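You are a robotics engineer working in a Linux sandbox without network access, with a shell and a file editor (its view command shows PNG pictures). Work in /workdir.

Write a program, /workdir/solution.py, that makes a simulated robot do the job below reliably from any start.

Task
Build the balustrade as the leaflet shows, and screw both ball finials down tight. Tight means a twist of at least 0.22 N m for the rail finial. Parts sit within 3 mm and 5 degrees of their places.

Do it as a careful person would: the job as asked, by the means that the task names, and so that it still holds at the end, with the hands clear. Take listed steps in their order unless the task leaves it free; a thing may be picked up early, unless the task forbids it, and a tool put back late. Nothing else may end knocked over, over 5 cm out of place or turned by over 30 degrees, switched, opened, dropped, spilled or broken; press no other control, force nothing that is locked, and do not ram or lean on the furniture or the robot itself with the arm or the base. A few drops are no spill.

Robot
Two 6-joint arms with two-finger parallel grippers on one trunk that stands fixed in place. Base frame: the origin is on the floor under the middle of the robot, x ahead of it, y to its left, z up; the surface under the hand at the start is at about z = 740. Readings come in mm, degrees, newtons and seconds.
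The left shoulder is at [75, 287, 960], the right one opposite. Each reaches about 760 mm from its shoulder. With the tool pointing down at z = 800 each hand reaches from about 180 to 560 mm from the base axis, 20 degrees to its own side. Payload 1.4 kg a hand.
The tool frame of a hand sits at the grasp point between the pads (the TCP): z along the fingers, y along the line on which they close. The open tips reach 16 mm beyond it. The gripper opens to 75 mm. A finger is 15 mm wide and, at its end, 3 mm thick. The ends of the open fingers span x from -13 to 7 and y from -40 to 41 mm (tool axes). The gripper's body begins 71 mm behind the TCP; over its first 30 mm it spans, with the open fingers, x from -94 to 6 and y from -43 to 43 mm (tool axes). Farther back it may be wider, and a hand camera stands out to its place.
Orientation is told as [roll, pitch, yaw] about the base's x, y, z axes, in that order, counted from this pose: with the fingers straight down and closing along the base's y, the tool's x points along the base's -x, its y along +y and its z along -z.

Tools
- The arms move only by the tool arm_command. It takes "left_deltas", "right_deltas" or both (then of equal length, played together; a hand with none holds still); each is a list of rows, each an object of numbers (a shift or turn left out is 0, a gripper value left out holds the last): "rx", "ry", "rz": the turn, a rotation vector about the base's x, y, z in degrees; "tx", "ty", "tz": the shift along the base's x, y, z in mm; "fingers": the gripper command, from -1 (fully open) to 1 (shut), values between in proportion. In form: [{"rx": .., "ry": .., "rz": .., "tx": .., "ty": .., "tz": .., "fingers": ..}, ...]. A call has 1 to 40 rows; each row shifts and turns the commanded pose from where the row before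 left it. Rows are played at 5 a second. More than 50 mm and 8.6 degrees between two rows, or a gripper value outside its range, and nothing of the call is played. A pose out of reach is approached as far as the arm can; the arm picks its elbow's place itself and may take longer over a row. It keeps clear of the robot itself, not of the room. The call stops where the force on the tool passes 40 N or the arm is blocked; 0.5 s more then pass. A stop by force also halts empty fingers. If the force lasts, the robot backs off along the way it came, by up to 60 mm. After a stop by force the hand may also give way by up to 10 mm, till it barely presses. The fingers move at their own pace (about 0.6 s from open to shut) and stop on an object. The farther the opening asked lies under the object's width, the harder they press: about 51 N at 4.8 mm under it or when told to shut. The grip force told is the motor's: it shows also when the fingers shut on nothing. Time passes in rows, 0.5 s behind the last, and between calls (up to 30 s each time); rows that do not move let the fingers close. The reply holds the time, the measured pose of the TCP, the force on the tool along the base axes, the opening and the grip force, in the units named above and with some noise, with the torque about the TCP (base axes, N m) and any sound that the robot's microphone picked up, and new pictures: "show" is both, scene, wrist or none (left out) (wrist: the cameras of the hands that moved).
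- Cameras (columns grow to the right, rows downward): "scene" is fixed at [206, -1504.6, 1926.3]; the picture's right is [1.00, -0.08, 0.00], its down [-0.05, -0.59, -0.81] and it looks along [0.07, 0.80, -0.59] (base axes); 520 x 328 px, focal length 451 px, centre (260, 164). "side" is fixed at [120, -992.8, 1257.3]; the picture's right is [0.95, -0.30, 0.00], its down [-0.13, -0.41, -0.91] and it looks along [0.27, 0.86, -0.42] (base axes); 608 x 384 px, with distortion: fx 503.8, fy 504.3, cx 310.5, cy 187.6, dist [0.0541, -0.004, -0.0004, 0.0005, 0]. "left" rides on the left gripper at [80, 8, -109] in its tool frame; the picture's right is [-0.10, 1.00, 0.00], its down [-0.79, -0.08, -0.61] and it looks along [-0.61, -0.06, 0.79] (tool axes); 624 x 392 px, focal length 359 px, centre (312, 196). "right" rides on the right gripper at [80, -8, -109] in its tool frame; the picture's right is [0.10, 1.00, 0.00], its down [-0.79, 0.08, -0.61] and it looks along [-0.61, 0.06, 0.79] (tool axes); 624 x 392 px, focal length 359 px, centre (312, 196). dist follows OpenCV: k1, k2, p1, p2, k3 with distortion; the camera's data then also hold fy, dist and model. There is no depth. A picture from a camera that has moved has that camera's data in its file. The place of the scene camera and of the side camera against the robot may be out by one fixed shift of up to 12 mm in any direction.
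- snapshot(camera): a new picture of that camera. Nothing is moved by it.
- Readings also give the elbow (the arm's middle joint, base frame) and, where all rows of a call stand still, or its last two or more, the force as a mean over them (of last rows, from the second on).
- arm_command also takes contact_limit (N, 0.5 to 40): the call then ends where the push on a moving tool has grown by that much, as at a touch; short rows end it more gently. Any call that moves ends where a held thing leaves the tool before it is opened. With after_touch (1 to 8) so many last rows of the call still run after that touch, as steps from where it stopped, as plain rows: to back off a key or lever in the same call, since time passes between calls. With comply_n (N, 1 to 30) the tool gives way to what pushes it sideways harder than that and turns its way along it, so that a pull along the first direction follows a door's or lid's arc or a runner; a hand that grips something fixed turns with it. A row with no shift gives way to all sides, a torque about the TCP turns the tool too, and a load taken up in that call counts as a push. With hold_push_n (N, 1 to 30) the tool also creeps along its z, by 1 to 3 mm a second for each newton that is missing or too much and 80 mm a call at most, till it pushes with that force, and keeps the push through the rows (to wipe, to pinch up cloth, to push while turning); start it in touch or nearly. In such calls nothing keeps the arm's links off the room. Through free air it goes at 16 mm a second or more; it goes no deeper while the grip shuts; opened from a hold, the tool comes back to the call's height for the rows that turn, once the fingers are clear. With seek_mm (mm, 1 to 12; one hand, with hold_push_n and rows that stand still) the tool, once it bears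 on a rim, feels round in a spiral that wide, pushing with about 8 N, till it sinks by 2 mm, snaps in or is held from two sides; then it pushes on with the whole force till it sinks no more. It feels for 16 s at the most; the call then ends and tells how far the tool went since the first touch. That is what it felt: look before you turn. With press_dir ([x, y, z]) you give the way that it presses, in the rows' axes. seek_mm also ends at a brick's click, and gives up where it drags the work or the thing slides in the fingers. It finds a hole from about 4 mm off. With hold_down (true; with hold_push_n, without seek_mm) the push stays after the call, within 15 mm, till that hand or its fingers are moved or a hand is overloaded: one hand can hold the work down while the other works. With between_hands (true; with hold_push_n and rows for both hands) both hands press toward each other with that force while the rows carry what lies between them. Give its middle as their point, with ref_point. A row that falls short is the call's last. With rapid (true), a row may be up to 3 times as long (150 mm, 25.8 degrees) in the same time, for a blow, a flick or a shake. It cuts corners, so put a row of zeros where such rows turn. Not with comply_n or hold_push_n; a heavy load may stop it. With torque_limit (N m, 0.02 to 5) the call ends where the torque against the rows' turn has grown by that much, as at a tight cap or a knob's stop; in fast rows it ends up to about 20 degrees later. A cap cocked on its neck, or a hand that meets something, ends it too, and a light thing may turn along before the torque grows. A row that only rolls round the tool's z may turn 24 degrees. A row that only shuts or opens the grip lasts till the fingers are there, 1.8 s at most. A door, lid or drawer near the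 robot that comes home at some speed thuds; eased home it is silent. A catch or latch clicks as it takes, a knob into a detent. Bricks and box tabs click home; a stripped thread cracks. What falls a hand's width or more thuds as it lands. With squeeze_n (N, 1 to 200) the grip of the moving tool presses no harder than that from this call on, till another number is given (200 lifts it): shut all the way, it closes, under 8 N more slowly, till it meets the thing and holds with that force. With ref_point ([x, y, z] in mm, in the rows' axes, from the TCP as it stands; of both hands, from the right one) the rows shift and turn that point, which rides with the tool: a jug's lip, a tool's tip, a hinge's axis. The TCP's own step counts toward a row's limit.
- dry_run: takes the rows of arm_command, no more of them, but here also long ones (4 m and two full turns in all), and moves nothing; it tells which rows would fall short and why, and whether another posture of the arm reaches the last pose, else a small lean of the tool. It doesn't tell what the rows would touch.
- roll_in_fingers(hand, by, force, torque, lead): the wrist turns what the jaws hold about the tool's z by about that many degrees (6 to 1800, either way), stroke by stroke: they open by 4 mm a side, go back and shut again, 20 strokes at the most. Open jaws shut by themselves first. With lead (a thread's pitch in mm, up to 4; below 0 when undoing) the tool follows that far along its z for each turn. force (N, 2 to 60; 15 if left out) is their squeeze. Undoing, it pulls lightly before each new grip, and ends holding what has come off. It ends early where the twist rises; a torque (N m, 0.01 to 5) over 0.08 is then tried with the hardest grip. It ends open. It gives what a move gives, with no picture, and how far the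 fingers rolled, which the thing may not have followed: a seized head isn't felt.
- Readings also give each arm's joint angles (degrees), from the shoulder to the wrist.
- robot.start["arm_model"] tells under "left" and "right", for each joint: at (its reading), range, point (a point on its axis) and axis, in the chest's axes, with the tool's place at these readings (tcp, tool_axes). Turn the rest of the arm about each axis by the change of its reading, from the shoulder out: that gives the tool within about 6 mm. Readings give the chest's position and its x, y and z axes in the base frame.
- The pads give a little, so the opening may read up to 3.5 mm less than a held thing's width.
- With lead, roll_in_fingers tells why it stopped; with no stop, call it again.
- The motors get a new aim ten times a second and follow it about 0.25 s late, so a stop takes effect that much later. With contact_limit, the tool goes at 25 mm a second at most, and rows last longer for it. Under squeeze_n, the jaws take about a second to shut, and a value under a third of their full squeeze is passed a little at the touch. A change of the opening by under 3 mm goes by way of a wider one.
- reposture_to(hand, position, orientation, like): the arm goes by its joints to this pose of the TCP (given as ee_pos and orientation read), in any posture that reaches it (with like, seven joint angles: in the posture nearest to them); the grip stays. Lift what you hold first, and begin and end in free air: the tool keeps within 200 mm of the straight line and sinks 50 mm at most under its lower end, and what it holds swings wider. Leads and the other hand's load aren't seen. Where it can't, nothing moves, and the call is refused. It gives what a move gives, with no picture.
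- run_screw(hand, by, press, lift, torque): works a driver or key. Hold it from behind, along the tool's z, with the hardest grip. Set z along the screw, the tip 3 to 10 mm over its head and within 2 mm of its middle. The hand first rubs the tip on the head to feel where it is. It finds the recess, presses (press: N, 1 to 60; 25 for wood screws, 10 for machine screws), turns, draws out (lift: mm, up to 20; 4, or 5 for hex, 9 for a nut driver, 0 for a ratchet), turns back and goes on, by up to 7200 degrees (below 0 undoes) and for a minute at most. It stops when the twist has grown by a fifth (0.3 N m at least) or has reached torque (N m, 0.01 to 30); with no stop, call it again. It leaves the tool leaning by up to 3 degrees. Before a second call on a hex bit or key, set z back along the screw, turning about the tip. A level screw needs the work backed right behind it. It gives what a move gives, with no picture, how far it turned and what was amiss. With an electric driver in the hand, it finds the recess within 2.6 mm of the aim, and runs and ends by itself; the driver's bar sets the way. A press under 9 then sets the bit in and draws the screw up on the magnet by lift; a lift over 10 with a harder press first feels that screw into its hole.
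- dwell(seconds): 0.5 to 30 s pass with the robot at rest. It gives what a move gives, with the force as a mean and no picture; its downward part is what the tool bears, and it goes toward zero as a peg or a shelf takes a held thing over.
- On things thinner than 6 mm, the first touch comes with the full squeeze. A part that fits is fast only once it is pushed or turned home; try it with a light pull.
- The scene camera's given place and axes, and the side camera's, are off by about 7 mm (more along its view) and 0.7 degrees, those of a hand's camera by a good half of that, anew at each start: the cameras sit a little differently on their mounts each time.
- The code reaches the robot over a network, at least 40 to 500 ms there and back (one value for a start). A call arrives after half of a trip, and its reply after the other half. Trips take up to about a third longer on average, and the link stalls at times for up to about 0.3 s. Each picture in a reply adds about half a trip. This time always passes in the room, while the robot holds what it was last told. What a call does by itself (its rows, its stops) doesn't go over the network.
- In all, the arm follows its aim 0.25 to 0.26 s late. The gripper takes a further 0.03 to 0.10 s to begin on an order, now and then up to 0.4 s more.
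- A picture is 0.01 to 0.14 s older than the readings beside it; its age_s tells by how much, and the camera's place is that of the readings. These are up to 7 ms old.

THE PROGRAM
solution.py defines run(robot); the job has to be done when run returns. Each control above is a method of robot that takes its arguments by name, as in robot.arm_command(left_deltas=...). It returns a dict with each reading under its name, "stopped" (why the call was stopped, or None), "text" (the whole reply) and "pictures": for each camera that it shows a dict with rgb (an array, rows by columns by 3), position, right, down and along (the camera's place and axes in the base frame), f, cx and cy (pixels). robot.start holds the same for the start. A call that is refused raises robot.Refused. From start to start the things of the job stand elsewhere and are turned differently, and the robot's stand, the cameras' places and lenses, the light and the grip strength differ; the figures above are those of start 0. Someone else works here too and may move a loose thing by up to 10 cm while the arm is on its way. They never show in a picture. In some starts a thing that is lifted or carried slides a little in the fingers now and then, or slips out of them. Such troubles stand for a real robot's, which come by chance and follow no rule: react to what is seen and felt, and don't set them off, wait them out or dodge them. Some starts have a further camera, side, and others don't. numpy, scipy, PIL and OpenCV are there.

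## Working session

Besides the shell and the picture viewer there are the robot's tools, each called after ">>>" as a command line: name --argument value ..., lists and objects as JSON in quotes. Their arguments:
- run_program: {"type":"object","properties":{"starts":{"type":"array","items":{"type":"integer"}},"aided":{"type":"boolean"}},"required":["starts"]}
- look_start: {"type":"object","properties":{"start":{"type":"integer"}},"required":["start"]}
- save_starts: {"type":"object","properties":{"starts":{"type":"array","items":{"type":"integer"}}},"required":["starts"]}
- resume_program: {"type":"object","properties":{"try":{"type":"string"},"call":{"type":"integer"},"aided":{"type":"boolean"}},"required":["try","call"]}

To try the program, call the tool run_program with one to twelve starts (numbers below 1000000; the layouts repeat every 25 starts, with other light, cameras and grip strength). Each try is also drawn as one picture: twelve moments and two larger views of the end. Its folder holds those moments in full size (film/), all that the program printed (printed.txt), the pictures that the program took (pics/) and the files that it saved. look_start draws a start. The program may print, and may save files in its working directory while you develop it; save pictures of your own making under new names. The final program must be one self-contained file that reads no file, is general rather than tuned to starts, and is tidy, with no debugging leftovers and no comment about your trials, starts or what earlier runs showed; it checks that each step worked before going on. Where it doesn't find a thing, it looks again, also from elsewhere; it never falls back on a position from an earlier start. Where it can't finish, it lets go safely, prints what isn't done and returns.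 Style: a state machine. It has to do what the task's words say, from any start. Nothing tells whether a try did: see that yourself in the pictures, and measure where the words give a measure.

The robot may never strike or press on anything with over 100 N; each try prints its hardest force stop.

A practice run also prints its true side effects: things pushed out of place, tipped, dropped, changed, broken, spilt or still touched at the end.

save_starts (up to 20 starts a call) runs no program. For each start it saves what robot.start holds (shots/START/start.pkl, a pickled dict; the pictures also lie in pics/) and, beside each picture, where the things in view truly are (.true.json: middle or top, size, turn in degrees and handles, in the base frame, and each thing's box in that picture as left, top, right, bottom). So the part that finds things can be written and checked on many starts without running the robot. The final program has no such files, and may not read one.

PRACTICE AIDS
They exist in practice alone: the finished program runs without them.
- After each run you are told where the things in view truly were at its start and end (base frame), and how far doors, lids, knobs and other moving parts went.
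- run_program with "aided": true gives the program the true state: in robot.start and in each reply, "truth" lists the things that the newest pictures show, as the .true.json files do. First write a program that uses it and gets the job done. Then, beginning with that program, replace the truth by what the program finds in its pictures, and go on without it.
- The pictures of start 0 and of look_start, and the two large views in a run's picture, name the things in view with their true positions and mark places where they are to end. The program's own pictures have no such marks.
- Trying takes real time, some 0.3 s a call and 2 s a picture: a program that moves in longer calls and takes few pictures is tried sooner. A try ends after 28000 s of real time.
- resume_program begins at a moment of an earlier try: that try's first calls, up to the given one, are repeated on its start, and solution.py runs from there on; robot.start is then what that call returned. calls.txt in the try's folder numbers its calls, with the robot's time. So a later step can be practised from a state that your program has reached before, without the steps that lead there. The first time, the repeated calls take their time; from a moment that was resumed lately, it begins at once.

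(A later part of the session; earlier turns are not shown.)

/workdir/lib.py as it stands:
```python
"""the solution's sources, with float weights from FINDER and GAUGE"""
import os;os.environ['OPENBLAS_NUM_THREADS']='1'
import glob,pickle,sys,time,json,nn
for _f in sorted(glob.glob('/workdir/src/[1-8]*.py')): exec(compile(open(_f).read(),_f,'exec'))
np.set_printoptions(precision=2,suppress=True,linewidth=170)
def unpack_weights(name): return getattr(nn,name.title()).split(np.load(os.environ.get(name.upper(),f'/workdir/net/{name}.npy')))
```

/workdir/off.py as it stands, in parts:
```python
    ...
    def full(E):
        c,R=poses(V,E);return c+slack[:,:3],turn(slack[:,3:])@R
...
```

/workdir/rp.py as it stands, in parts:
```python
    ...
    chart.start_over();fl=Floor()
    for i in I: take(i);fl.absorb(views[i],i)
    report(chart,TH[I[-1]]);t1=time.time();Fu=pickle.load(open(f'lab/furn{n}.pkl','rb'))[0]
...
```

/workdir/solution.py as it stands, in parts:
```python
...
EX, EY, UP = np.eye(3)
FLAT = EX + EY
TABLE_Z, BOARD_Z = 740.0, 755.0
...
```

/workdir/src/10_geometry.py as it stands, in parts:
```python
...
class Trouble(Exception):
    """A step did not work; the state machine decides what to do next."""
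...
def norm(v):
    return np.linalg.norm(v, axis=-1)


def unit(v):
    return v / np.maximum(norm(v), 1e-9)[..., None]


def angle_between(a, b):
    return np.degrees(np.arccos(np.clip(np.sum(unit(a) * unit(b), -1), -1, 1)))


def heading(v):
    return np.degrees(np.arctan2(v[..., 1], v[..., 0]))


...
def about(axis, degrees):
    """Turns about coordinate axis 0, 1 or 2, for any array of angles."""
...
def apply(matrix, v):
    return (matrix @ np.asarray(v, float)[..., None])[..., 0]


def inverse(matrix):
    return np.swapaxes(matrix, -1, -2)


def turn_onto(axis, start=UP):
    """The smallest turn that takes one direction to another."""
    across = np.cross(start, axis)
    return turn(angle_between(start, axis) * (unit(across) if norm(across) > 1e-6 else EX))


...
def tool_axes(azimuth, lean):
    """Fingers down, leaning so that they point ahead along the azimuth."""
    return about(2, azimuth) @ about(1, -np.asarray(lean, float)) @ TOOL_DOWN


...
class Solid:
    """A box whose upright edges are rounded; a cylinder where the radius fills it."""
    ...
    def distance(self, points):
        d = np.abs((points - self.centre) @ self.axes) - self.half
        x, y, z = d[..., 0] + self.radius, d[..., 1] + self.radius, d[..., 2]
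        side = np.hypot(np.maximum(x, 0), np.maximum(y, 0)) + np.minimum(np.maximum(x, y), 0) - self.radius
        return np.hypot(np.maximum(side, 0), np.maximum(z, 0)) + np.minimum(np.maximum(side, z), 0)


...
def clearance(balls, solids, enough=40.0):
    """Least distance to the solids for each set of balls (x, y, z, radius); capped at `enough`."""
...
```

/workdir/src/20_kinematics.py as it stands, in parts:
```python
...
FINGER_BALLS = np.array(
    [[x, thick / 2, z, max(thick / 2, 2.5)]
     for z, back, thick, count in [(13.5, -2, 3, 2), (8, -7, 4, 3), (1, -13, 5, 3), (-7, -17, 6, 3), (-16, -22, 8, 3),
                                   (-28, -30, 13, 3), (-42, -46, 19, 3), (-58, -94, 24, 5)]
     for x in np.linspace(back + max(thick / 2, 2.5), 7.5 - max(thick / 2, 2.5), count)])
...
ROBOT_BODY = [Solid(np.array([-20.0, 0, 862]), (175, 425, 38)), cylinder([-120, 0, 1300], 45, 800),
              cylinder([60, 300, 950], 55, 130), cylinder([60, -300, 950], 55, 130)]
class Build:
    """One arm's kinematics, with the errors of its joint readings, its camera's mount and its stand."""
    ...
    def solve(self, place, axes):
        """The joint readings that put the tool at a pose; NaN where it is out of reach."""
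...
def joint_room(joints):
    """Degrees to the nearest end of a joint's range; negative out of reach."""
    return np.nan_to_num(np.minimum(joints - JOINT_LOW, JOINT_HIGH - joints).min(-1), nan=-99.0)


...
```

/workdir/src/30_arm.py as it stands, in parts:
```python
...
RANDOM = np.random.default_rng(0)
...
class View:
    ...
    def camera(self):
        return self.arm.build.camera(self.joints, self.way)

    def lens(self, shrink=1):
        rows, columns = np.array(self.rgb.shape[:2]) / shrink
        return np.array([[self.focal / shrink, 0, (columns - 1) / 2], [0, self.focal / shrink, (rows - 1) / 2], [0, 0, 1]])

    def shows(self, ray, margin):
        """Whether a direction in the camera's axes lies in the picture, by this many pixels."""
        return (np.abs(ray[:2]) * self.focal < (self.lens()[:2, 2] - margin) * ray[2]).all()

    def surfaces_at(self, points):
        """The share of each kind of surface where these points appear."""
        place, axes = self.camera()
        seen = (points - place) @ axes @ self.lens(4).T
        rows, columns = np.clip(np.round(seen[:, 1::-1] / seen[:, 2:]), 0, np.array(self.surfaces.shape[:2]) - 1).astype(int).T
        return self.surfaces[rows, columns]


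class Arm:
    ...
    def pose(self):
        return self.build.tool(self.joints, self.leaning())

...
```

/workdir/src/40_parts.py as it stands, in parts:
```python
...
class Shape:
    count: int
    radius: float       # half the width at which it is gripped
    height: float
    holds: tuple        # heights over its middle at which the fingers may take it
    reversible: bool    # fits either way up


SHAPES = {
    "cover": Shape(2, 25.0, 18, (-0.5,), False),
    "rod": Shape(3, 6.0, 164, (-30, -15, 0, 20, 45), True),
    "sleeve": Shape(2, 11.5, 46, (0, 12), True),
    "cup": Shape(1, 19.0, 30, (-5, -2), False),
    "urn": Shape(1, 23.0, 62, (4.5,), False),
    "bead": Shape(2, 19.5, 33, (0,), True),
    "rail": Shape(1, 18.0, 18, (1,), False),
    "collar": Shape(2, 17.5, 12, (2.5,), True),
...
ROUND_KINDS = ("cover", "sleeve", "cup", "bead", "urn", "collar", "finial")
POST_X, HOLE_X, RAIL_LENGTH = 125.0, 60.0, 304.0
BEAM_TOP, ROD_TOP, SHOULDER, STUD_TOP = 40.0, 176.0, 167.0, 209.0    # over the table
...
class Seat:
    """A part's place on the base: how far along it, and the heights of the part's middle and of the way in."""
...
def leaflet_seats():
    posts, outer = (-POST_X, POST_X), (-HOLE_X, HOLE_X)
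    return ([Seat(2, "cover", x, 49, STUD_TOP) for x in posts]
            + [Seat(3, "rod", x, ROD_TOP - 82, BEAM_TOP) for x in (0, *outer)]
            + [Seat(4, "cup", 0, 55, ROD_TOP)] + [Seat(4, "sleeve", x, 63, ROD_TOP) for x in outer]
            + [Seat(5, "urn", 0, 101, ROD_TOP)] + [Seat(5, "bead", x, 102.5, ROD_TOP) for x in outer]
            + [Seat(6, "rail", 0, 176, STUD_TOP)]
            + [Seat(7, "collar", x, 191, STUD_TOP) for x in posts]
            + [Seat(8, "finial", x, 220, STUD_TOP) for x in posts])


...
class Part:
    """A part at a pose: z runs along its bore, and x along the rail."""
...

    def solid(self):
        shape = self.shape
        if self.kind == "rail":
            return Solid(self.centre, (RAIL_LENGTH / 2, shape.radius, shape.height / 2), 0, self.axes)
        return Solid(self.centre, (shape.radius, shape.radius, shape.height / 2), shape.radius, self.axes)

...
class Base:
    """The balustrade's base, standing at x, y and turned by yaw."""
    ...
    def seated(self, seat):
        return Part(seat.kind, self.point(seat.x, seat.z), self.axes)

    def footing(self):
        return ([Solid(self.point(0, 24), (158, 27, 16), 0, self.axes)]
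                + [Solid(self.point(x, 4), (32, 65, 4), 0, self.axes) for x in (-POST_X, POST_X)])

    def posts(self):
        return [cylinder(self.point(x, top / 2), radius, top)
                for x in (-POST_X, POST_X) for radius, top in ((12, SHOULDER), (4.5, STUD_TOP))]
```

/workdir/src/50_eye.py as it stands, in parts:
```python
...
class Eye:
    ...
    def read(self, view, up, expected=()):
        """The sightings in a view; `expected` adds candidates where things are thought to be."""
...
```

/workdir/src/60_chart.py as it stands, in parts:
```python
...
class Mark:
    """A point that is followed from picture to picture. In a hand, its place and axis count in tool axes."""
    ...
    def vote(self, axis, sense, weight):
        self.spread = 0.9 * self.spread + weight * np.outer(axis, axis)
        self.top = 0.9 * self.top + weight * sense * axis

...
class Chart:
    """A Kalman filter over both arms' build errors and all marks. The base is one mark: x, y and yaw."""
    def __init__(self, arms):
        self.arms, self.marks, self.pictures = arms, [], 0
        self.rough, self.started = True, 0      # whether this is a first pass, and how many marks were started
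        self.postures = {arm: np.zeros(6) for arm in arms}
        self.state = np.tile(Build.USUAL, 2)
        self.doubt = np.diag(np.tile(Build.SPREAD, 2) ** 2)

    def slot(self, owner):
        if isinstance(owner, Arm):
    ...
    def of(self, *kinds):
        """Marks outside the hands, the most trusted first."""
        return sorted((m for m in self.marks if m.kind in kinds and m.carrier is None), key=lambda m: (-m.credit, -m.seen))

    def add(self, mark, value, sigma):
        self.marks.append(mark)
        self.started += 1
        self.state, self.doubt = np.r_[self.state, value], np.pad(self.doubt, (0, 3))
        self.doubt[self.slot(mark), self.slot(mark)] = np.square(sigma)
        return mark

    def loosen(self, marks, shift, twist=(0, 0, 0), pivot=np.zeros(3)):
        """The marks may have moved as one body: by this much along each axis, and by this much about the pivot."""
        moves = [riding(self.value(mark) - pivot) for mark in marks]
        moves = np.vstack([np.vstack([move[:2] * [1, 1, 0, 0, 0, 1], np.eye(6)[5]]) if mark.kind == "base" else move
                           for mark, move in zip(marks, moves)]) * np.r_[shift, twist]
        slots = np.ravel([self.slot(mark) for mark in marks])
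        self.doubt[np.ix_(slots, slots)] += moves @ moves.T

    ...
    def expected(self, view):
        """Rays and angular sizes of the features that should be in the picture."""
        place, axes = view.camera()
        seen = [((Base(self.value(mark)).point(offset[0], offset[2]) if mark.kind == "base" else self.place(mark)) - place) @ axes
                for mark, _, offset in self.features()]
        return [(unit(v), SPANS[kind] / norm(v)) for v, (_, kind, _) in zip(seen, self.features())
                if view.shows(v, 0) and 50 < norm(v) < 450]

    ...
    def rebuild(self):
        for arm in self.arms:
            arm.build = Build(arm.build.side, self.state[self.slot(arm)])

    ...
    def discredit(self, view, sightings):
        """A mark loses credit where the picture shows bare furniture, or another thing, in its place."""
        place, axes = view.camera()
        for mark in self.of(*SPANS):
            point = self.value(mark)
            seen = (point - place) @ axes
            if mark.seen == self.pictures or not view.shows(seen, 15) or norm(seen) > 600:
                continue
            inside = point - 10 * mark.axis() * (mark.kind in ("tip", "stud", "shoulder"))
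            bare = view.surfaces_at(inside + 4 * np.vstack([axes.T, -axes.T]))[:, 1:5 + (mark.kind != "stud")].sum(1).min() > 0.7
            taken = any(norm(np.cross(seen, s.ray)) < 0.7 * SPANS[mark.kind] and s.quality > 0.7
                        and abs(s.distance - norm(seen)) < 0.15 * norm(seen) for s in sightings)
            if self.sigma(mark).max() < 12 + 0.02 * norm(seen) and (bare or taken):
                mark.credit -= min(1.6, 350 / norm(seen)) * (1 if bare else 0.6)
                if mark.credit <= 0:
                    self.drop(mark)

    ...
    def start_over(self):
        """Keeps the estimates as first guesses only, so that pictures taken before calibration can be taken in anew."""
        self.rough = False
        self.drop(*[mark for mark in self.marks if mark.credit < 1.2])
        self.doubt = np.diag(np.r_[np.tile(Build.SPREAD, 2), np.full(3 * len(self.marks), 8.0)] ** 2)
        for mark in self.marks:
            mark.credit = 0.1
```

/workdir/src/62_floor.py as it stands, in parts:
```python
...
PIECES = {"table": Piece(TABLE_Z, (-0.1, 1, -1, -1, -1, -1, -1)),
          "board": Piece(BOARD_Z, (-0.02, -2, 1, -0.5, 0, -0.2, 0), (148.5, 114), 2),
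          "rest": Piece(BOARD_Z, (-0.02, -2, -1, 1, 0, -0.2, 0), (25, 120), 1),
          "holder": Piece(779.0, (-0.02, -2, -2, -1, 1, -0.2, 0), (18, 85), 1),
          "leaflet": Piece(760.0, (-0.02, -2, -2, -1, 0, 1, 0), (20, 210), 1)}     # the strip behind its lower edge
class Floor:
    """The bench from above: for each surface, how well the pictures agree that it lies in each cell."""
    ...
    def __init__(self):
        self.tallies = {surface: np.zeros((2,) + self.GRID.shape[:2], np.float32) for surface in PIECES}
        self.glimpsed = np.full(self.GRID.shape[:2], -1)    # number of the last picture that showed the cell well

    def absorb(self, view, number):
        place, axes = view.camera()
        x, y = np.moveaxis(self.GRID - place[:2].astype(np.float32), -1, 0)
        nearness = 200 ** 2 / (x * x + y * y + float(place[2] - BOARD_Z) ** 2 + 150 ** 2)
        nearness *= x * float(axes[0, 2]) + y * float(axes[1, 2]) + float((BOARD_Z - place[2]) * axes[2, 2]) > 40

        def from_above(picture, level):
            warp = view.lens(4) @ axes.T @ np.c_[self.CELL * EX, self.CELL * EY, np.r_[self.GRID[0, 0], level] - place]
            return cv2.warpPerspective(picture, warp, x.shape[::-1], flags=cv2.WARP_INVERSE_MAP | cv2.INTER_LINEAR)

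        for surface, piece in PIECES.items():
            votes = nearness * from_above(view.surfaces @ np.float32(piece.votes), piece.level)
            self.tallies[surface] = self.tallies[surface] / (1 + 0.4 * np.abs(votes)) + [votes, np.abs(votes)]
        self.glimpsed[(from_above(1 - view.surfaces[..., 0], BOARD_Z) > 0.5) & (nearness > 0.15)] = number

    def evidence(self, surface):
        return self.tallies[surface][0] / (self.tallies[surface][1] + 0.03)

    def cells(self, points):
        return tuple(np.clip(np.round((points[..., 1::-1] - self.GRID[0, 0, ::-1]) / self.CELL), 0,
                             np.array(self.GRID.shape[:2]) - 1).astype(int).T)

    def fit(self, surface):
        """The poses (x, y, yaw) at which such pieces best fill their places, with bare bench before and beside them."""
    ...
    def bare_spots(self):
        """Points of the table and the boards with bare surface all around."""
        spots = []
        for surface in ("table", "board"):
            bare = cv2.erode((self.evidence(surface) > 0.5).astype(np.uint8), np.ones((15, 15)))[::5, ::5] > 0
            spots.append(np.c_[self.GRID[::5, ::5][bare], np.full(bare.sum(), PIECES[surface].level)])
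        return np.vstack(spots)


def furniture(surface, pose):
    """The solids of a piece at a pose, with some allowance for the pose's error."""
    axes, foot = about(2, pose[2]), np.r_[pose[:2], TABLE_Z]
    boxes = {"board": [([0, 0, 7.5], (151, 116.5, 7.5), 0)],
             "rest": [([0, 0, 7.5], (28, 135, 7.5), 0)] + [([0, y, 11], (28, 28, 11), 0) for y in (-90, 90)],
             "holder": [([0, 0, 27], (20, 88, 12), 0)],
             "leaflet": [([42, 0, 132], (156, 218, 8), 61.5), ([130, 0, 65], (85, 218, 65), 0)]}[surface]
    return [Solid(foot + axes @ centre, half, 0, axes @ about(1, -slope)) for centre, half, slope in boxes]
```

```bash
cd /workdir; python3 - <<'E'
p='src/62_floor.py';s=open(p).read()
s=s.replace('[([0, 0, 7.5], (28, 135, 7.5), 0)]','[([0, 0, 6], (28, 135, 6.5), 0)]')
s=s.replace('''        self.glimpsed = np.full(self.GRID.shape[:2], -1)    # number of the last picture that showed the cell well
''','''        self.searched = np.zeros(self.GRID.shape[:2], bool)     # seen to be bare since a part went missing
''')
s=s.replace("def absorb(self, view, number):","def absorb(self, view):")
s=s.replace('''        self.glimpsed[(from_above(1 - view.surfaces[..., 0], BOARD_Z) > 0.5) & (nearness > 0.15)] = number
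''','''        self.searched |= (from_above(view.bareness(), BOARD_Z - 5) > 0.7) & (nearness > 0.12)
''')
s=s.replace('''    def cells(self, points):
        return tuple(np.clip(np.round((points[..., 1::-1] - self.GRID[0, 0, ::-1]) / self.CELL), 0,
                             np.array(self.GRID.shape[:2]) - 1).astype(int).T)

''','')
s=s.replace('''        return np.vstack(spots)
''','''        return np.vstack(spots)

    def hiding_places(self):
        """Points on or beside the known bench where a part could still lie unseen."""
        bench = np.maximum(self.evidence("table"), self.evidence("board")) > 0.5
        near = cv2.blur(bench.astype(np.float32), (61, 61)) > 0.2
        unseen = cv2.erode((near & ~self.searched).astype(np.uint8), np.ones((3, 3)))[::2, ::2] > 0
        return np.c_[self.GRID[::2, ::2][unseen], np.full(unseen.sum(), BOARD_Z + 10)]

    def give_up_around(self, point):
        self.searched |= norm(self.GRID - point[:2]) < 90
''')
open(p,'w').write(s)

p='src/30_arm.py';s=open(p).read()
s=s.replace('''    def surfaces_at(self, points):
        """The share of each kind of surface where these points appear."""
        place, axes = self.camera()
        seen = (points - place) @ axes @ self.lens(4).T
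        rows, columns = np.clip(np.round(seen[:, 1::-1] / seen[:, 2:]), 0, np.array(self.surfaces.shape[:2]) - 1).astype(int).T
        return self.surfaces[rows, columns]
''','''    def bareness(self):
        """For each cell of the picture, how surely it shows the bench or its furniture."""
        return self.surfaces[..., 1:5].sum(2)

    def bare_at(self, point):
        """Whether the picture shows nothing but bench where a thing at this point would appear."""
        place, axes = self.camera()
        seen = (point - place) @ axes
        pixels = (seen + 4 * np.vstack([EX, EY, -EX, -EY])) @ self.lens(4).T
        cells = np.clip(np.round(pixels[:, 1::-1] / pixels[:, 2:]), 0, np.array(self.surfaces.shape[:2]) - 1)
        return self.shows(seen, 15) and self.bareness()[tuple(cells.astype(int).T)].min() > 0.7
''')
open(p,'w').write(s)

p='src/60_chart.py';s=open(p).read()
s=s.replace('''            inside = point - 10 * mark.axis() * (mark.kind in ("tip", "stud", "shoulder"))
            bare = view.surfaces_at(inside + 4 * np.vstack([axes.T, -axes.T]))[:, 1:5 + (mark.kind != "stud")].sum(1).min() > 0.7
''','''            bare = view.bare_at(point - 10 * mark.axis() * (mark.kind in ("tip", "stud", "shoulder")))
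''')
s=s.replace('''        self.state = np.tile(Build.USUAL, 2)
        self.doubt = np.diag(np.tile(Build.SPREAD, 2) ** 2)
''','''        self.state = np.tile(Build.USUAL, 2)
        self.doubt = np.diag(np.tile(Build.SPREAD, 2) ** 2)
        self.rebuild()
''')
s=s.replace('''        for mark in self.marks:
            mark.credit = 0.1''','''        for mark in self.marks:
            mark.credit = 0.1
        self.rebuild()''')
open(p,'w').write(s)

p='src/40_parts.py';s=open(p).read()
s=s.replace('''    reversible: bool    # fits either way up
''','''    reversible: bool    # fits either way up
    weight: float       # N
''')
for k,w in dict(cover=.5,rod=.5,sleeve=.3,cup=.5,urn=1,bead=.5,rail=5,collar=.3,finial=.8).items():
    import re
    s=re.sub(r'("%s": Shape\(.*)\),'%k,r'\1, %.1f),'%w,s)
s=s.replace('18, (1,), False','18, (1, 4), False')
s=s.replace('''    return ([Seat(2, "cover", x, 49, STUD_TOP) for x in posts]''','''    return ([Seat(2, "cover", x, 49, STUD_TOP) for x in posts]''')
s=s.replace('''    def solid(self):
        shape''','''    def turned(self, matrix):
        return replace(self, axes=self.axes @ matrix)

    def landmarks(self):
        """What the eye sees of it: kind, place and axis of each feature."""
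        x, _, z = self.axes.T
        if self.kind == "rod":
            return [("tip", self.centre + end * self.shape.height / 2 * z, end * z) for end in (1, -1)]
        if self.kind == "rail":
            return [("eye", self.centre + end * POST_X * x + self.shape.height / 2 * z, -end * x) for end in (-1, 1)]
        return [(self.kind, self.centre, z)]

    def solid(self):
        shape''')
open(p,'w').write(s)
E
sed -i 's/fl.absorb(views\[i\],i)/fl.absorb(views[i])/' rp.py
cat > src/65_scene.py <<'E'
# ---------------------------------------------------------------- what is known of the bench

TABLE = Solid(np.array([400.0, 0, TABLE_Z - 50]), (1400, 1400, 50))
SHOULDERS = np.array([[60.0, 300], [60, -300]])


def reach_to(points):
    """Distance over the bench from each of the two shoulders."""
    return norm(np.asarray(points)[..., None, :2] - SHOULDERS)


def squared_up(axis):
    """An axis that is as good as upright, made upright."""
    return UP * np.sign(axis[2]) if abs(axis[2]) > 0.99 else axis


class Scene:
    """Reads the chart's marks as the base and the parts, and keeps track of the furniture and the filled seats."""

    def __init__(self, arms):
        self.arms, self.eye, self.floor, self.chart = arms, Eye(), Floor(), Chart(arms)
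        self.seats, self.furniture = leaflet_seats(), {}

    def sightings(self, view):
        return self.eye.read(view, view.camera()[1][2], self.chart.expected(view))

    def absorb(self, view):
        self.chart.absorb(view, self.sightings(view))
        self.floor.absorb(view)
        return view

    def calibrate(self, views):
        """Takes in the first pictures: roughly in several orders, then once more from the most consistent outcome."""
        shots, charts = [(view, self.sightings(view)) for view in views], []
        for _ in range(3):
            charts.append(Chart(self.arms))
            for i in RANDOM.permutation(len(shots)):
                charts[-1].absorb(*shots[i])
        self.chart = min(charts, key=lambda chart: chart.started)
        self.chart.start_over()
        for view in views:
            self.absorb(view)

    def fit_furniture(self):
        self.furniture = {surface: [solid for pose in self.floor.fit(surface) for solid in furniture(surface, pose)]
                          for surface, piece in PIECES.items() if piece.count}

    def fresh(self, marks):
        """Whether the last picture showed any of these marks."""
        return any(mark.seen == self.chart.pictures for mark in marks)

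    @property
    def base(self):
        return next((Base(self.chart.value(mark)) for mark in self.chart.of("base")), None)

    def on_axis(self, point, xs=(-POST_X, -HOLE_X, 0, HOLE_X, POST_X)):
        """Whether a point lies over the base, on the line of a post or a rod."""
        base = self.base
        return bool(base) and point[2] > TABLE_Z + BEAM_TOP and any(norm((point - base.point(x, 0))[:2]) < 10 for x in xs)

    def base_marks(self):
        """The base and all that sits on it."""
        return self.chart.of("base") + [mark for mark in self.chart.of(*SPANS) if self.on_axis(self.chart.value(mark))]

    def open_seats(self, kind=None):
        return [seat for seat in self.seats if not seat.filled and kind in (None, seat.kind)]

    def occupant(self, seat):
        """The best-seen part of the seat's kind on the seat's line, at whatever height."""
        return next((part for part in self.parts(seat.kind) if part.tilt < 20 and self.on_axis(part.centre, [seat.x])), None)

    def parts(self, kind):
        """The parts of a kind outside the hands, the most trusted first."""
        value, parts = self.chart.value, []
        marks = self.chart.of({"rod": "tip", "rail": "eye"}.get(kind, kind))
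        while marks:
            mark = marks.pop(0)
            if kind in ROUND_KINDS:
                axis = UP * np.sign(mark.axis()[2]) if mark.levelled else squared_up(mark.axis())
                axis = -axis if SHAPES[kind].reversible and axis[2] < 0 else axis
                parts.append(Part(kind, value(mark), turn_onto(axis), (mark,)))
                continue
            length, inward = (SHAPES["rod"].height, -mark.axis()) if kind == "rod" else (2 * POST_X, mark.axis())
            mate = next((other for other in marks if abs(norm(value(other) - value(mark)) - length) < 10
                         and angle_between(value(other) - value(mark), inward) < 30), None)
            if mate:
                marks.remove(mate)
                ends = sorted((mark, mate), key=lambda end: -value(end)[2])
                along, middle = unit(value(ends[1]) - value(ends[0])), (value(mark) + value(mate)) / 2
                if kind == "rod":
                    parts.append(Part(kind, middle, turn_onto(-along), tuple(ends)))
                else:
                    axes = about(2, heading(along)) @ about(1, angle_between(along, UP) - 90)
                    parts.append(Part(kind, middle - SHAPES[kind].height / 2 * axes[:, 2], axes, tuple(ends)))
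            elif kind == "rod":
                axis = UP if value(mark)[2] > TABLE_Z + 168 else -inward
                parts.append(Part(kind, value(mark) - length / 2 * axis, turn_onto(axis), (mark,)))
        return parts

    def loose(self, kind):
        """The parts of a kind that still wait for a seat; one that hangs over its seat is among them."""
        seats = self.open_seats(kind)
        parts = [part for part in self.parts(kind) if max(mark.credit for mark in part.marks) > 0.45 and (
            not self.on_axis(part.centre) or self.on_axis(part.centre, [seat.x for seat in seats if seat.step == self.step]))]
        return parts[:len(seats) - sum(bool(arm.held) and arm.held.kind == kind for arm in self.arms)]

    @property
    def step(self):
        return min((seat.step for seat in self.open_seats()), default=None)

    def missing(self):
        """The kinds of which not every part is accounted for."""
        held = [arm.held.kind for arm in self.arms if arm.held]
        return [kind for kind in SHAPES if len(self.loose(kind)) + held.count(kind) < len(self.open_seats(kind))]

    def floors(self):
        """What parts rest on."""
        return ([TABLE] + sum((self.furniture.get(surface, []) for surface in ("board", "rest", "holder")), [])
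                + (self.base.footing() if self.base else []))

    def fixtures(self):
        base = self.base
        return self.furniture.get("leaflet", []) + (
            base.posts() + [base.seated(seat).solid() for seat in self.seats if seat.filled] if base else [])

    def things(self, without=()):
        """What stands in the way, but for the part with these marks."""
        return self.fixtures() + [part.solid() for kind in SHAPES for part in self.loose(kind)
                                  if not set(part.marks) & set(without)]

    def solids(self, without=()):
        return self.floors() + self.things(without)

    def refreshed(self, part):
        """The part where its marks now are, turned no more than they demand."""
        if any(mark not in self.chart.marks for mark in part.marks):
            raise Trouble(f"the {part.kind} is no longer where it was")
        old = np.array([point for _, point, _ in part.landmarks()[:len(part.marks)]])
        new = np.array([self.chart.value(mark) for mark in part.marks])
        correction = turn_onto(new[1] - new[0], old[1] - old[0]) if len(new) == 2 else np.eye(3)
        return replace(part, centre=new.mean(0) + correction @ (part.centre - old.mean(0)), axes=correction @ part.axes)

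    def marked(self, part, carrier, sigma, credit):
        """The part with new marks in place of its old ones."""
        self.chart.drop(*part.marks)
        marks = []
        for kind, point, axis in part.landmarks():
            marks.append(self.chart.add(Mark(kind, carrier, credit), point, sigma))
            marks[-1].vote(axis, 1.0, 0.3)
        return replace(part, marks=tuple(marks))

    def take_up(self, arm, part):
        """Notes that a part is now in the hand, where the pads have centred and squared it."""
        place, axes = arm.pose()
        held = axes.T @ part.axes
        held = replace(part, centre=(part.centre - place) @ axes * [1, 0, 1], axes=turn_onto(EY, held[:, 1]) @ held)
        arm.held = self.marked(held, arm, 0.3, 1.0)
        self.allow_sliding(arm, 1.0)

    def allow_sliding(self, arm, amount):
        self.chart.loosen(arm.held.marks, amount * np.array([0.7, 0.1, 0.7]), [0.3, amount, 0.3], 5 * UP)

    def let_go(self, arm, lands=None):
        """Notes that the hand is empty, and where its part should have come to rest."""
        self.chart.drop(*arm.held.marks)
        arm.held, arm.weight = None, 0.0
        return lands and self.marked(replace(lands, marks=()), None, 2.0, 0.5)


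E
cat > src/70_planner.py <<'E'
# ---------------------------------------------------------------- choosing grips and stances

PAD_SPOTS = ((-2, 1, 0.0), (0.5, 6.5, 0.3), (3, 11, 0.8))   # where on the pads a part may be held (x, z), and the cost
LIFT = 45.0                                                 # the hand comes and goes straight down and up by this much
HOVER = 22.0                                                # a part waits this far over the way into its seat
RELAY_COST = 3.0


@dataclass
class Grips:
    """Ways to hold a kind of part: its middle and its axes in tool axes, and what each way costs."""
    centres: np.ndarray
    axes: np.ndarray
    costs: np.ndarray

    @staticmethod
    def all_for(kind):
        shape = SHAPES[kind]
        leans = np.arange(-85, 86, 5) if shape.reversible or kind == "rail" else np.arange(-175, 181, 5)
        ways = [(tool_axes(0, lean).T, hold, pad) for lean in leans for hold in shape.holds
                for pad in PAD_SPOTS[:3 if shape.height < 40 or abs(lean) > 30 else 1]]
        return Grips(np.array([[x, 0, z] - hold * axes[:, 2] for axes, hold, (x, z, _) in ways]),
                     np.array([axes for axes, _, _ in ways]), np.array([pad[2] for _, _, pad in ways]))

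    @staticmethod
    def only(held):
        return Grips(held.centre[None], held.axes[None], np.zeros(1))


def hand_pose(part, held):
    """Where the tool is when the part that it holds in this way is at this pose."""
    axes = part.axes @ held.axes.T
    return part.centre - axes @ held.centre, axes


def opening(kind):
    return 2 * SHAPES[kind].radius + 15


@dataclass
class Stances:
    """For each arm and grip, the best way to hold a part at one pose."""
    part: Part
    costs: np.ndarray
    turns: np.ndarray       # of the part about its bore, or end over end
    drops: np.ndarray       # how far over the pose the hand has to let go


@dataclass
class Move:
    """Which arm takes a part and how, and where it sets it down unless it goes to its seat."""
    arm: Arm
    part: Part
    grip: Part
    rise: float
    rest: Part = None


class Planner:
    def __init__(self, scene):
        self.scene, self.arms = scene, scene.arms

    @staticmethod
    def strain(arm, places, axes, gap, floors, things):
        """How awkward each pose of the tool is; infinite where it cannot be taken."""
        joints, costs = arm.build.solve(places, axes), np.full(len(places), np.inf)
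        room = joint_room(joints)
        ok = np.flatnonzero(room > 4)
        balls = arm.build.balls(joints[ok], gap)
        balls[:, 2 * len(FINGER_BALLS):, 3] += 3
        clear = np.minimum(clearance(balls, floors, 14) + 1.8, clearance(balls, things + ROBOT_BODY, 15))
        stretch = np.maximum(-35 - joints[ok, 2], 0) / 15
        costs[ok] = np.where(clear > 3, 6 / np.maximum(clear, 3) + 5 / room[ok] + stretch, np.inf)
        return costs

    def stances(self, part, grips, things, rise=LIFT, drops=(0,), wanted=True, step=12, sweep=1):
        """Tries the hand all round the part; it must be able to turn back by `sweep` steps from there."""
        turns = about(2, np.arange(0, 360, 180 if part.kind == "rail" else step))
        if part.shape.reversible:
            turns = np.concatenate([turns, turns @ about(0, 180)])
        axes = (part.axes @ turns)[:, None] @ inverse(grips.axes)
        places, floors = part.centre - apply(axes, grips.centres), self.scene.floors()
        costs, heights = np.full((2, 2) + axes.shape[:2], np.inf)
        for arm, cost, height, live in zip(self.arms, costs, heights, np.broadcast_to(wanted, (2, len(grips.costs)))):
            live = live & (axes[..., 2, 2] < -0.25) & (norm(part.centre[:2] - arm.build.root[:2]) < 740)
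            above = np.full(live.shape, np.inf)
            above[live] = self.strain(arm, places[live] + rise * UP, axes[live], opening(part.kind), floors, things)
            for drop in drops:
                live = np.isfinite(above) & np.isinf(cost)
                below = self.strain(arm, places[live] + drop * UP, axes[live], opening(part.kind), floors, things)
                cost[live], height[live] = np.maximum(above[live], below) + drop / 25, drop
        costs = np.max([np.roll(costs, shift, 1) for shift in range(sweep)], 0)
        best = costs.argmin(1)
        return Stances(part, costs.min(1), turns[best], np.take_along_axis(heights, best[:, None], 1)[:, 0])

    def rise_from(self, part):
        """How far a part has to go up to be free."""
        if not self.scene.on_axis(part.centre):
            return LIFT
        seat = min(self.scene.open_seats(part.kind), key=lambda seat: norm(self.scene.base.point(seat.x, seat.z) - part.centre))
        return max(LIFT, TABLE_Z + seat.mouth + HOVER + part.shape.height / 2 - part.centre[2])

    def picking(self, part, grips):
        return self.stances(part, grips, self.scene.things(part.marks) + [part.solid()], self.rise_from(part))

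    def fitting(self, seat, grips, wanted=True):
        part = self.scene.base.seated(seat)
        way_in = seat.mouth + part.shape.height / 2 - seat.z
        drops = [drop for drop in (0, 6, 15, 30, 45, 60, 80, 100) if drop == 0 or drop < way_in - 20]
        if seat.kind in ("rod", "rail", "finial"):
            drops = drops[:1]
        occupant = self.scene.occupant(seat)
        things = self.scene.things(occupant.marks if occupant else ()) + [part.solid()]
        return self.stances(part, grips, things, way_in + HOVER, drops, wanted, sweep=7 if seat.kind == "finial" else 1)

    def rests(self, kind, lying, without):
        """Poses, spread over the bare bench, in which a part could be set down."""
        things, shape = self.scene.things(without), SHAPES[kind]
        spots = self.scene.floor.bare_spots()
        spots = spots[(reach_to(spots).min(1) < 560) & (reach_to(spots).min(1) > 230)]
        around = np.c_[spots + 30 * UP, np.full(len(spots), 25)][:, None]
        room = clearance(around, things + self.scene.base.footing() + ROBOT_BODY, 90)
        ranks, chosen = room - 0.25 * np.maximum(reach_to(spots).max(1) - 480, 0), []
        ranks[room < 20] = -np.inf
        while len(chosen) < (5 if lying else 14) and np.isfinite(ranks).any():
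            chosen.append(spots[ranks.argmax()])
            ranks[norm(spots - chosen[-1]) < (130 if lying else 75)] = -np.inf
        if not lying:
            return [Part(kind, spot + shape.height / 2 * UP, np.eye(3)) for spot in chosen]
        height, tip = (shape.height / 2, 0) if kind == "rail" else (shape.radius, 90)
        parts = [Part(kind, spot + height * UP, about(2, yaw) @ about(1, tip)) for spot in chosen
                 for yaw in np.arange(0, 180 if shape.reversible or kind == "rail" else 360, 45)]
        return [part for part in parts if clearance(part.balls(), things) > 12
                and clearance(part.balls() + [0, 0, 4, 0], self.scene.floors()) > 0]

    def resting(self, part, grips, lying, wanted=True):
        things = self.scene.things(part.marks)
        return [self.stances(rest, grips, things + [rest.solid()], wanted=wanted, step=20)
                for rest in self.rests(part.kind, lying, part.marks)]

    @staticmethod
    def cheapest(start, ends, grips):
        """The least cost from a start to one of the ends, given with their onward costs: cost, end, arm and grip."""
        if not ends:
            return np.inf, None, 0, 0
        totals = np.array([start.costs + end.costs + grips.costs + onward for end, onward in ends])
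        end, arm, grip = np.unravel_index(totals.argmin(), totals.shape)
        return totals.min(), ends[end][0], arm, grip

    def move(self, start, grips, arm, grip, rest):
        return Move(self.arms[arm], start.part.turned(start.turns[arm, grip]),
                    Part(start.part.kind, grips.centres[grip], grips.axes[grip]), self.rise_from(start.part), rest)

    def route(self, part, seat):
        """The next move on a part's best way to its seat, by way of rests where one grip cannot do it."""
        grips, long = Grips.all_for(part.kind), part.kind in ("rod", "rail")
        start = self.picking(part, grips)
        ready = long or part.tilt < 1
        if ready:
            cost, _, *how = self.cheapest(start, [(self.fitting(seat, grips, np.isfinite(start.costs)), 0)], grips)
            if cost < 8:
                return self.move(start, grips, *how, None)
        if np.isfinite(start.costs).any():
            finish, relays = self.fitting(seat, grips), []
            rests = self.resting(part, grips, long)
            for round_ in range(2 if long else 3):
                rests, onward = (rests, relays + [(finish, 0)]) if round_ < 2 else (self.resting(part, grips, True), relays)
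                relays = relays + [(rest, self.cheapest(rest, onward, grips)[0] + RELAY_COST) for rest in rests]
                cost, end, *how = self.cheapest(start, relays + [(finish, 0)] * int(ready), grips)
                if np.isfinite(cost):
                    return self.move(start, grips, *how, None if end is finish else end.part)
        return self.clearing(part)

    def clearing(self, part):
        """A move that takes a neighbour away from a part which the hand cannot get at."""
        others = [other for kind in ROUND_KINDS for other in self.scene.loose(kind) if other.marks != part.marks]
        for other in sorted(others, key=lambda other: part.solid().distance(other.centre)):
            if part.solid().distance(other.centre) < 150:
                with suppress(Trouble):
                    return self.removal(other, [part.solid()])
        raise Trouble(f"there is no way to take the {part.kind} to its seat")

    def removal(self, part, avoided):
        grips = Grips.all_for(part.kind)
        start = self.picking(part, grips)
        ends = [(rest, 2.0 * lying) for lying in {False, bool(part.tilt > 50)}
                for rest in self.resting(part, grips, lying, np.isfinite(start.costs))
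                if clearance(rest.part.balls(), avoided, 200) > 150]
        cost, end, *how = self.cheapest(start, ends, grips)
        if np.isinf(cost):
            raise Trouble(f"the {part.kind} cannot be moved aside")
        return self.move(start, grips, *how, end.part)

    def with_held(self, arm):
        """The grip that an arm has, as the only one to be tried."""
        return Grips.only(arm.held), np.array([[each is arm] for each in self.arms])

    def way_in(self, arm, seat):
        """How to turn the held part for its seat, and how far over the seat to let go; None if it cannot be done."""
        stances, index = self.fitting(seat, *self.with_held(arm)), (self.arms.index(arm), 0)
        return (stances.turns[index], stances.drops[index]) if np.isfinite(stances.costs[index]) else None

    def way_down(self, arm, rest):
        """The pose in which to set the held part down: at this rest if that can be done, or else at the best one."""
        (grips, wanted), index = self.with_held(arm), (self.arms.index(arm), 0)
        choices = [lambda: [self.stances(rest, grips, self.scene.things(), wanted=wanted)] if rest else [],
                   lambda: self.resting(arm.held, grips, False, wanted) if arm.held.kind in ROUND_KINDS else [],
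                   lambda: self.resting(arm.held, grips, True, wanted)]
        for choice in choices:
            best = min(choice(), key=lambda stances: stances.costs[index], default=None)
            if best and np.isfinite(best.costs[index]):
                return best.part.turned(best.turns[index])
        raise Trouble(f"there is no place to set the {arm.held.kind} down")

    def next_job(self):
        """The next seat in the leaflet's order, the farthest first, and the part that lies best for it."""
        base, step = self.scene.base, self.scene.step
        seat = max((seat for seat in self.scene.open_seats() if seat.step == step), key=lambda seat: base.point(seat.x, 0)[0])
        seats, parts = self.scene.open_seats(seat.kind), self.scene.loose(seat.kind)
        far = [np.maximum(reach_to(points), 420) ** 2 for points in ([part.centre for part in parts],
                                                                     [base.point(each.x, 0) for each in seats])]
        hanging = [[self.scene.on_axis(part.centre, [each.x]) for each in seats] for part in parts]
        pairs = linear_sum_assignment((far[0][:, None] + far[1]).min(2) * np.logical_not(hanging))
        return seat, next((parts[i] for i, j in zip(*pairs) if seats[j] is seat), parts[0])

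    def orbit(self, ball, gap):
        """The arm, lean and longest run of azimuths with which a hand can be turned round a ball."""
        floors, things, best = self.scene.floors(), self.scene.things(), (0, None, 0, ())
        for arm in self.arms:
            azimuths = heading(ball - arm.build.root) + np.arange(100, -101, -4)
            for lean in range(0, 61, 5):
                axes = tool_axes(azimuths, lean)
                costs = np.max([self.strain(arm, ball + rise * UP - axes @ [-2, 0, 3], axes, gap, floors, things)
                                for rise in (0, LIFT)], 0)
                edges = np.flatnonzero(np.diff(np.r_[0, costs < 2.3, 0])).reshape(-1, 2)
                for first, last in edges:
                    merit = last - first - lean / 5 - 5 * costs[first:last].mean()
                    if last - first > 8 and (merit > best[0] or not best[1]):
                        best = merit, arm, lean, azimuths[first:last]
        if not best[1]:
            raise Trouble("no hand can be turned round the finial")
        return best[1:]


E
cat > src/72_towing.py <<'E'
# ---------------------------------------------------------------- bringing the base within reach

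POST_REACH = 585.0      # farthest from a shoulder at which a finial can be set on and turned
TOW_HEIGHT = 112.0


def posts_of(poses):
    along = about(2, poses[..., 2])[..., :2, 0]
    return poses[..., None, :2] + along[..., None, :] * [[-POST_X], [POST_X]]


def towed(poses, ends, pulls):
    """Where bases come to stand when one post is pulled along a line and the other trails behind."""
    ahead = poses[..., 2] + 90 * (1 - ends)
    lag = np.radians((ahead - heading(pulls) + 180) % 360 - 180)
    after = np.degrees(2 * np.arctan(np.tan(lag / 2) * np.exp(-norm(pulls) / (2 * POST_X))) - lag)
    lever = [POST_X * about(2, angle)[..., :2, 0] for angle in (ahead, ahead + after)]
    return np.concatenate([poses[..., :2] + lever[0] + pulls - lever[1], (poses[..., 2] + after)[..., None]], -1)


class Towing:
    """Plans how to slide the base over the table, by its posts, to where all of it can be worked on."""

    OUTLINE = np.array([[x + dx, y, 8, 10] for x in (-POST_X, POST_X) for dx in (-23, 23) for y in (-56, -19, 19, 56)]
                       + [[x, y, 18, 10] for x in (-80, -40, 0, 40, 80) for y in (-18, 18)], float)

    def __init__(self, scene):
        self.scene, self.arms = scene, scene.arms

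    def awkwardness(self, poses, spare=0.0):
        """By how many mm, roughly, bases at these poses are out of comfortable reach."""
        beyond = np.maximum(reach_to(posts_of(poses)).min(-1) - POST_REACH + spare, 0).sum(-1)
        near, railed = np.flatnonzero(beyond == 0), np.zeros(len(poses), bool)
        axes = tool_axes(poses[near, 2, None, None] + [[0], [180]], [0, 10, 20, 30, 35])
        middles = np.c_[poses[near, :2], np.full(len(near), TABLE_Z + ROD_TOP + 65)][:, None, None]
        for arm in self.arms:
            railed[near] |= (joint_room(arm.build.solve(middles, axes)) > 7 + spare / 4).any((1, 2))
        return beyond + 30 * ~railed

    def outline(self, poses):
        centres = self.OUTLINE[:, :3] @ inverse(about(2, poses[..., 2])) + (poses * FLAT + TABLE_Z * UP)[..., None, :]
        return np.concatenate([centres, np.broadcast_to(self.OUTLINE[:, 3:], centres.shape[:-1] + (1,))], -1)

    def next_pull(self):
        """The post (-1 or 1) and the pull that begin the best series of up to three, and the parts in their way."""
        scene = self.scene
        fixed = sum(scene.furniture.values(), []) + [part.solid() for kind in ("rod", "rail") for part in scene.loose(kind)]
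        parts = [part for kind in ROUND_KINDS for part in scene.loose(kind)]
        ends, angles, lengths = (grid.ravel() for grid in np.meshgrid([-1, 1], np.arange(0, 360, 15), [35, 70, 110, 160, 220]))
        pulls = lengths[:, None] * about(2, angles)[:, :2, 0]
        poses, spent, firsts, best = scene.base.pose[None], np.zeros(1), None, (np.inf, None)
        for _ in range(3):
            old, way = (grid.ravel() for grid in np.mgrid[:len(poses), :len(pulls)])
            post = posts_of(poses)[old, (ends[way] + 1) // 2]
            reaches = np.array([reach_to(post), reach_to(post + pulls[way])])
            keep = ((reaches.max(0) < 620) & (reaches.min(0) > 340)).any(1)
            old, way = old[keep], way[keep]
            path = towed(poses[old, None], ends[way, None], pulls[way, None] * np.linspace(0.2, 1, 5)[:, None])
            outline = self.outline(path)
            needed = np.minimum(12, clearance(self.outline(poses), fixed)[old] - 1)
            keep = clearance(outline, fixed, 15).min(1) > needed
            old, way, poses, outline = old[keep], way[keep], path[keep, -1], outline[keep]
            blockers = sum(clearance(outline, [part.solid()], 15).min(1) < 12 for part in parts)
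            spent = spent[old] + 1 + lengths[way] / 150 + 1.5 * blockers
            firsts, left = way if firsts is None else firsts[old], self.awkwardness(poses, 15)
            if len(poses):
                totals = spent + left / 4
                best = min(best, (totals.min(), firsts[totals.argmin()]), key=lambda entry: entry[0])
            order = np.argsort(spent + left / 60)
            order = order[np.sort(np.unique(np.round(poses[order] / [40, 40, 15]), axis=0, return_index=True)[1])[:60]]
            poses, spent, firsts = poses[order], spent[order], firsts[order]
        if best[1] is None:
            raise Trouble("the base cannot be brought nearer")
        end, pull = ends[best[1]], pulls[best[1]]
        outline = self.outline(towed(scene.base.pose, end, pull * np.linspace(0.1, 1, 10)[:, None]))
        return end, pull, [part for part in parts if clearance(outline, [part.solid()]).min() < 12]

    def hold_for(self, end, pull):
        """The arm and the tool's axes with which a post can be held all along a pull."""
        scene, best = self.scene, (np.inf, None, None)
        shares, floors, things = np.linspace(0, 1.1, 5), scene.floors(), scene.things()
        start, loose = scene.base.point(end * POST_X, TOW_HEIGHT), things[len(scene.fixtures()):] + scene.furniture["leaflet"]
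        for arm in self.arms:
            azimuths, leans = np.meshgrid(heading(start + np.r_[pull, 0] / 2 - arm.build.root) + np.arange(-60, 61, 10), [50, 55, 60, 65])
            axes = tool_axes(azimuths.ravel(), leans.ravel())
            stops = [(start + 110 * UP, things)] + [
                (start + share * np.r_[pull, 0], loose + Base(towed(scene.base.pose, end, share * pull)).posts()) for share in shares]
            costs = np.max([Planner.strain(arm, np.tile(place, (len(axes), 1)), axes, 50, floors, solids) for place, solids in stops], 0)
            best = min(best, (costs.min(), arm, axes[costs.argmin()]), key=lambda entry: entry[0])
        if not best[1]:
            raise Trouble("no hand can hold the base's post")
        return best[1:]


E
```

```text
(no output)
```

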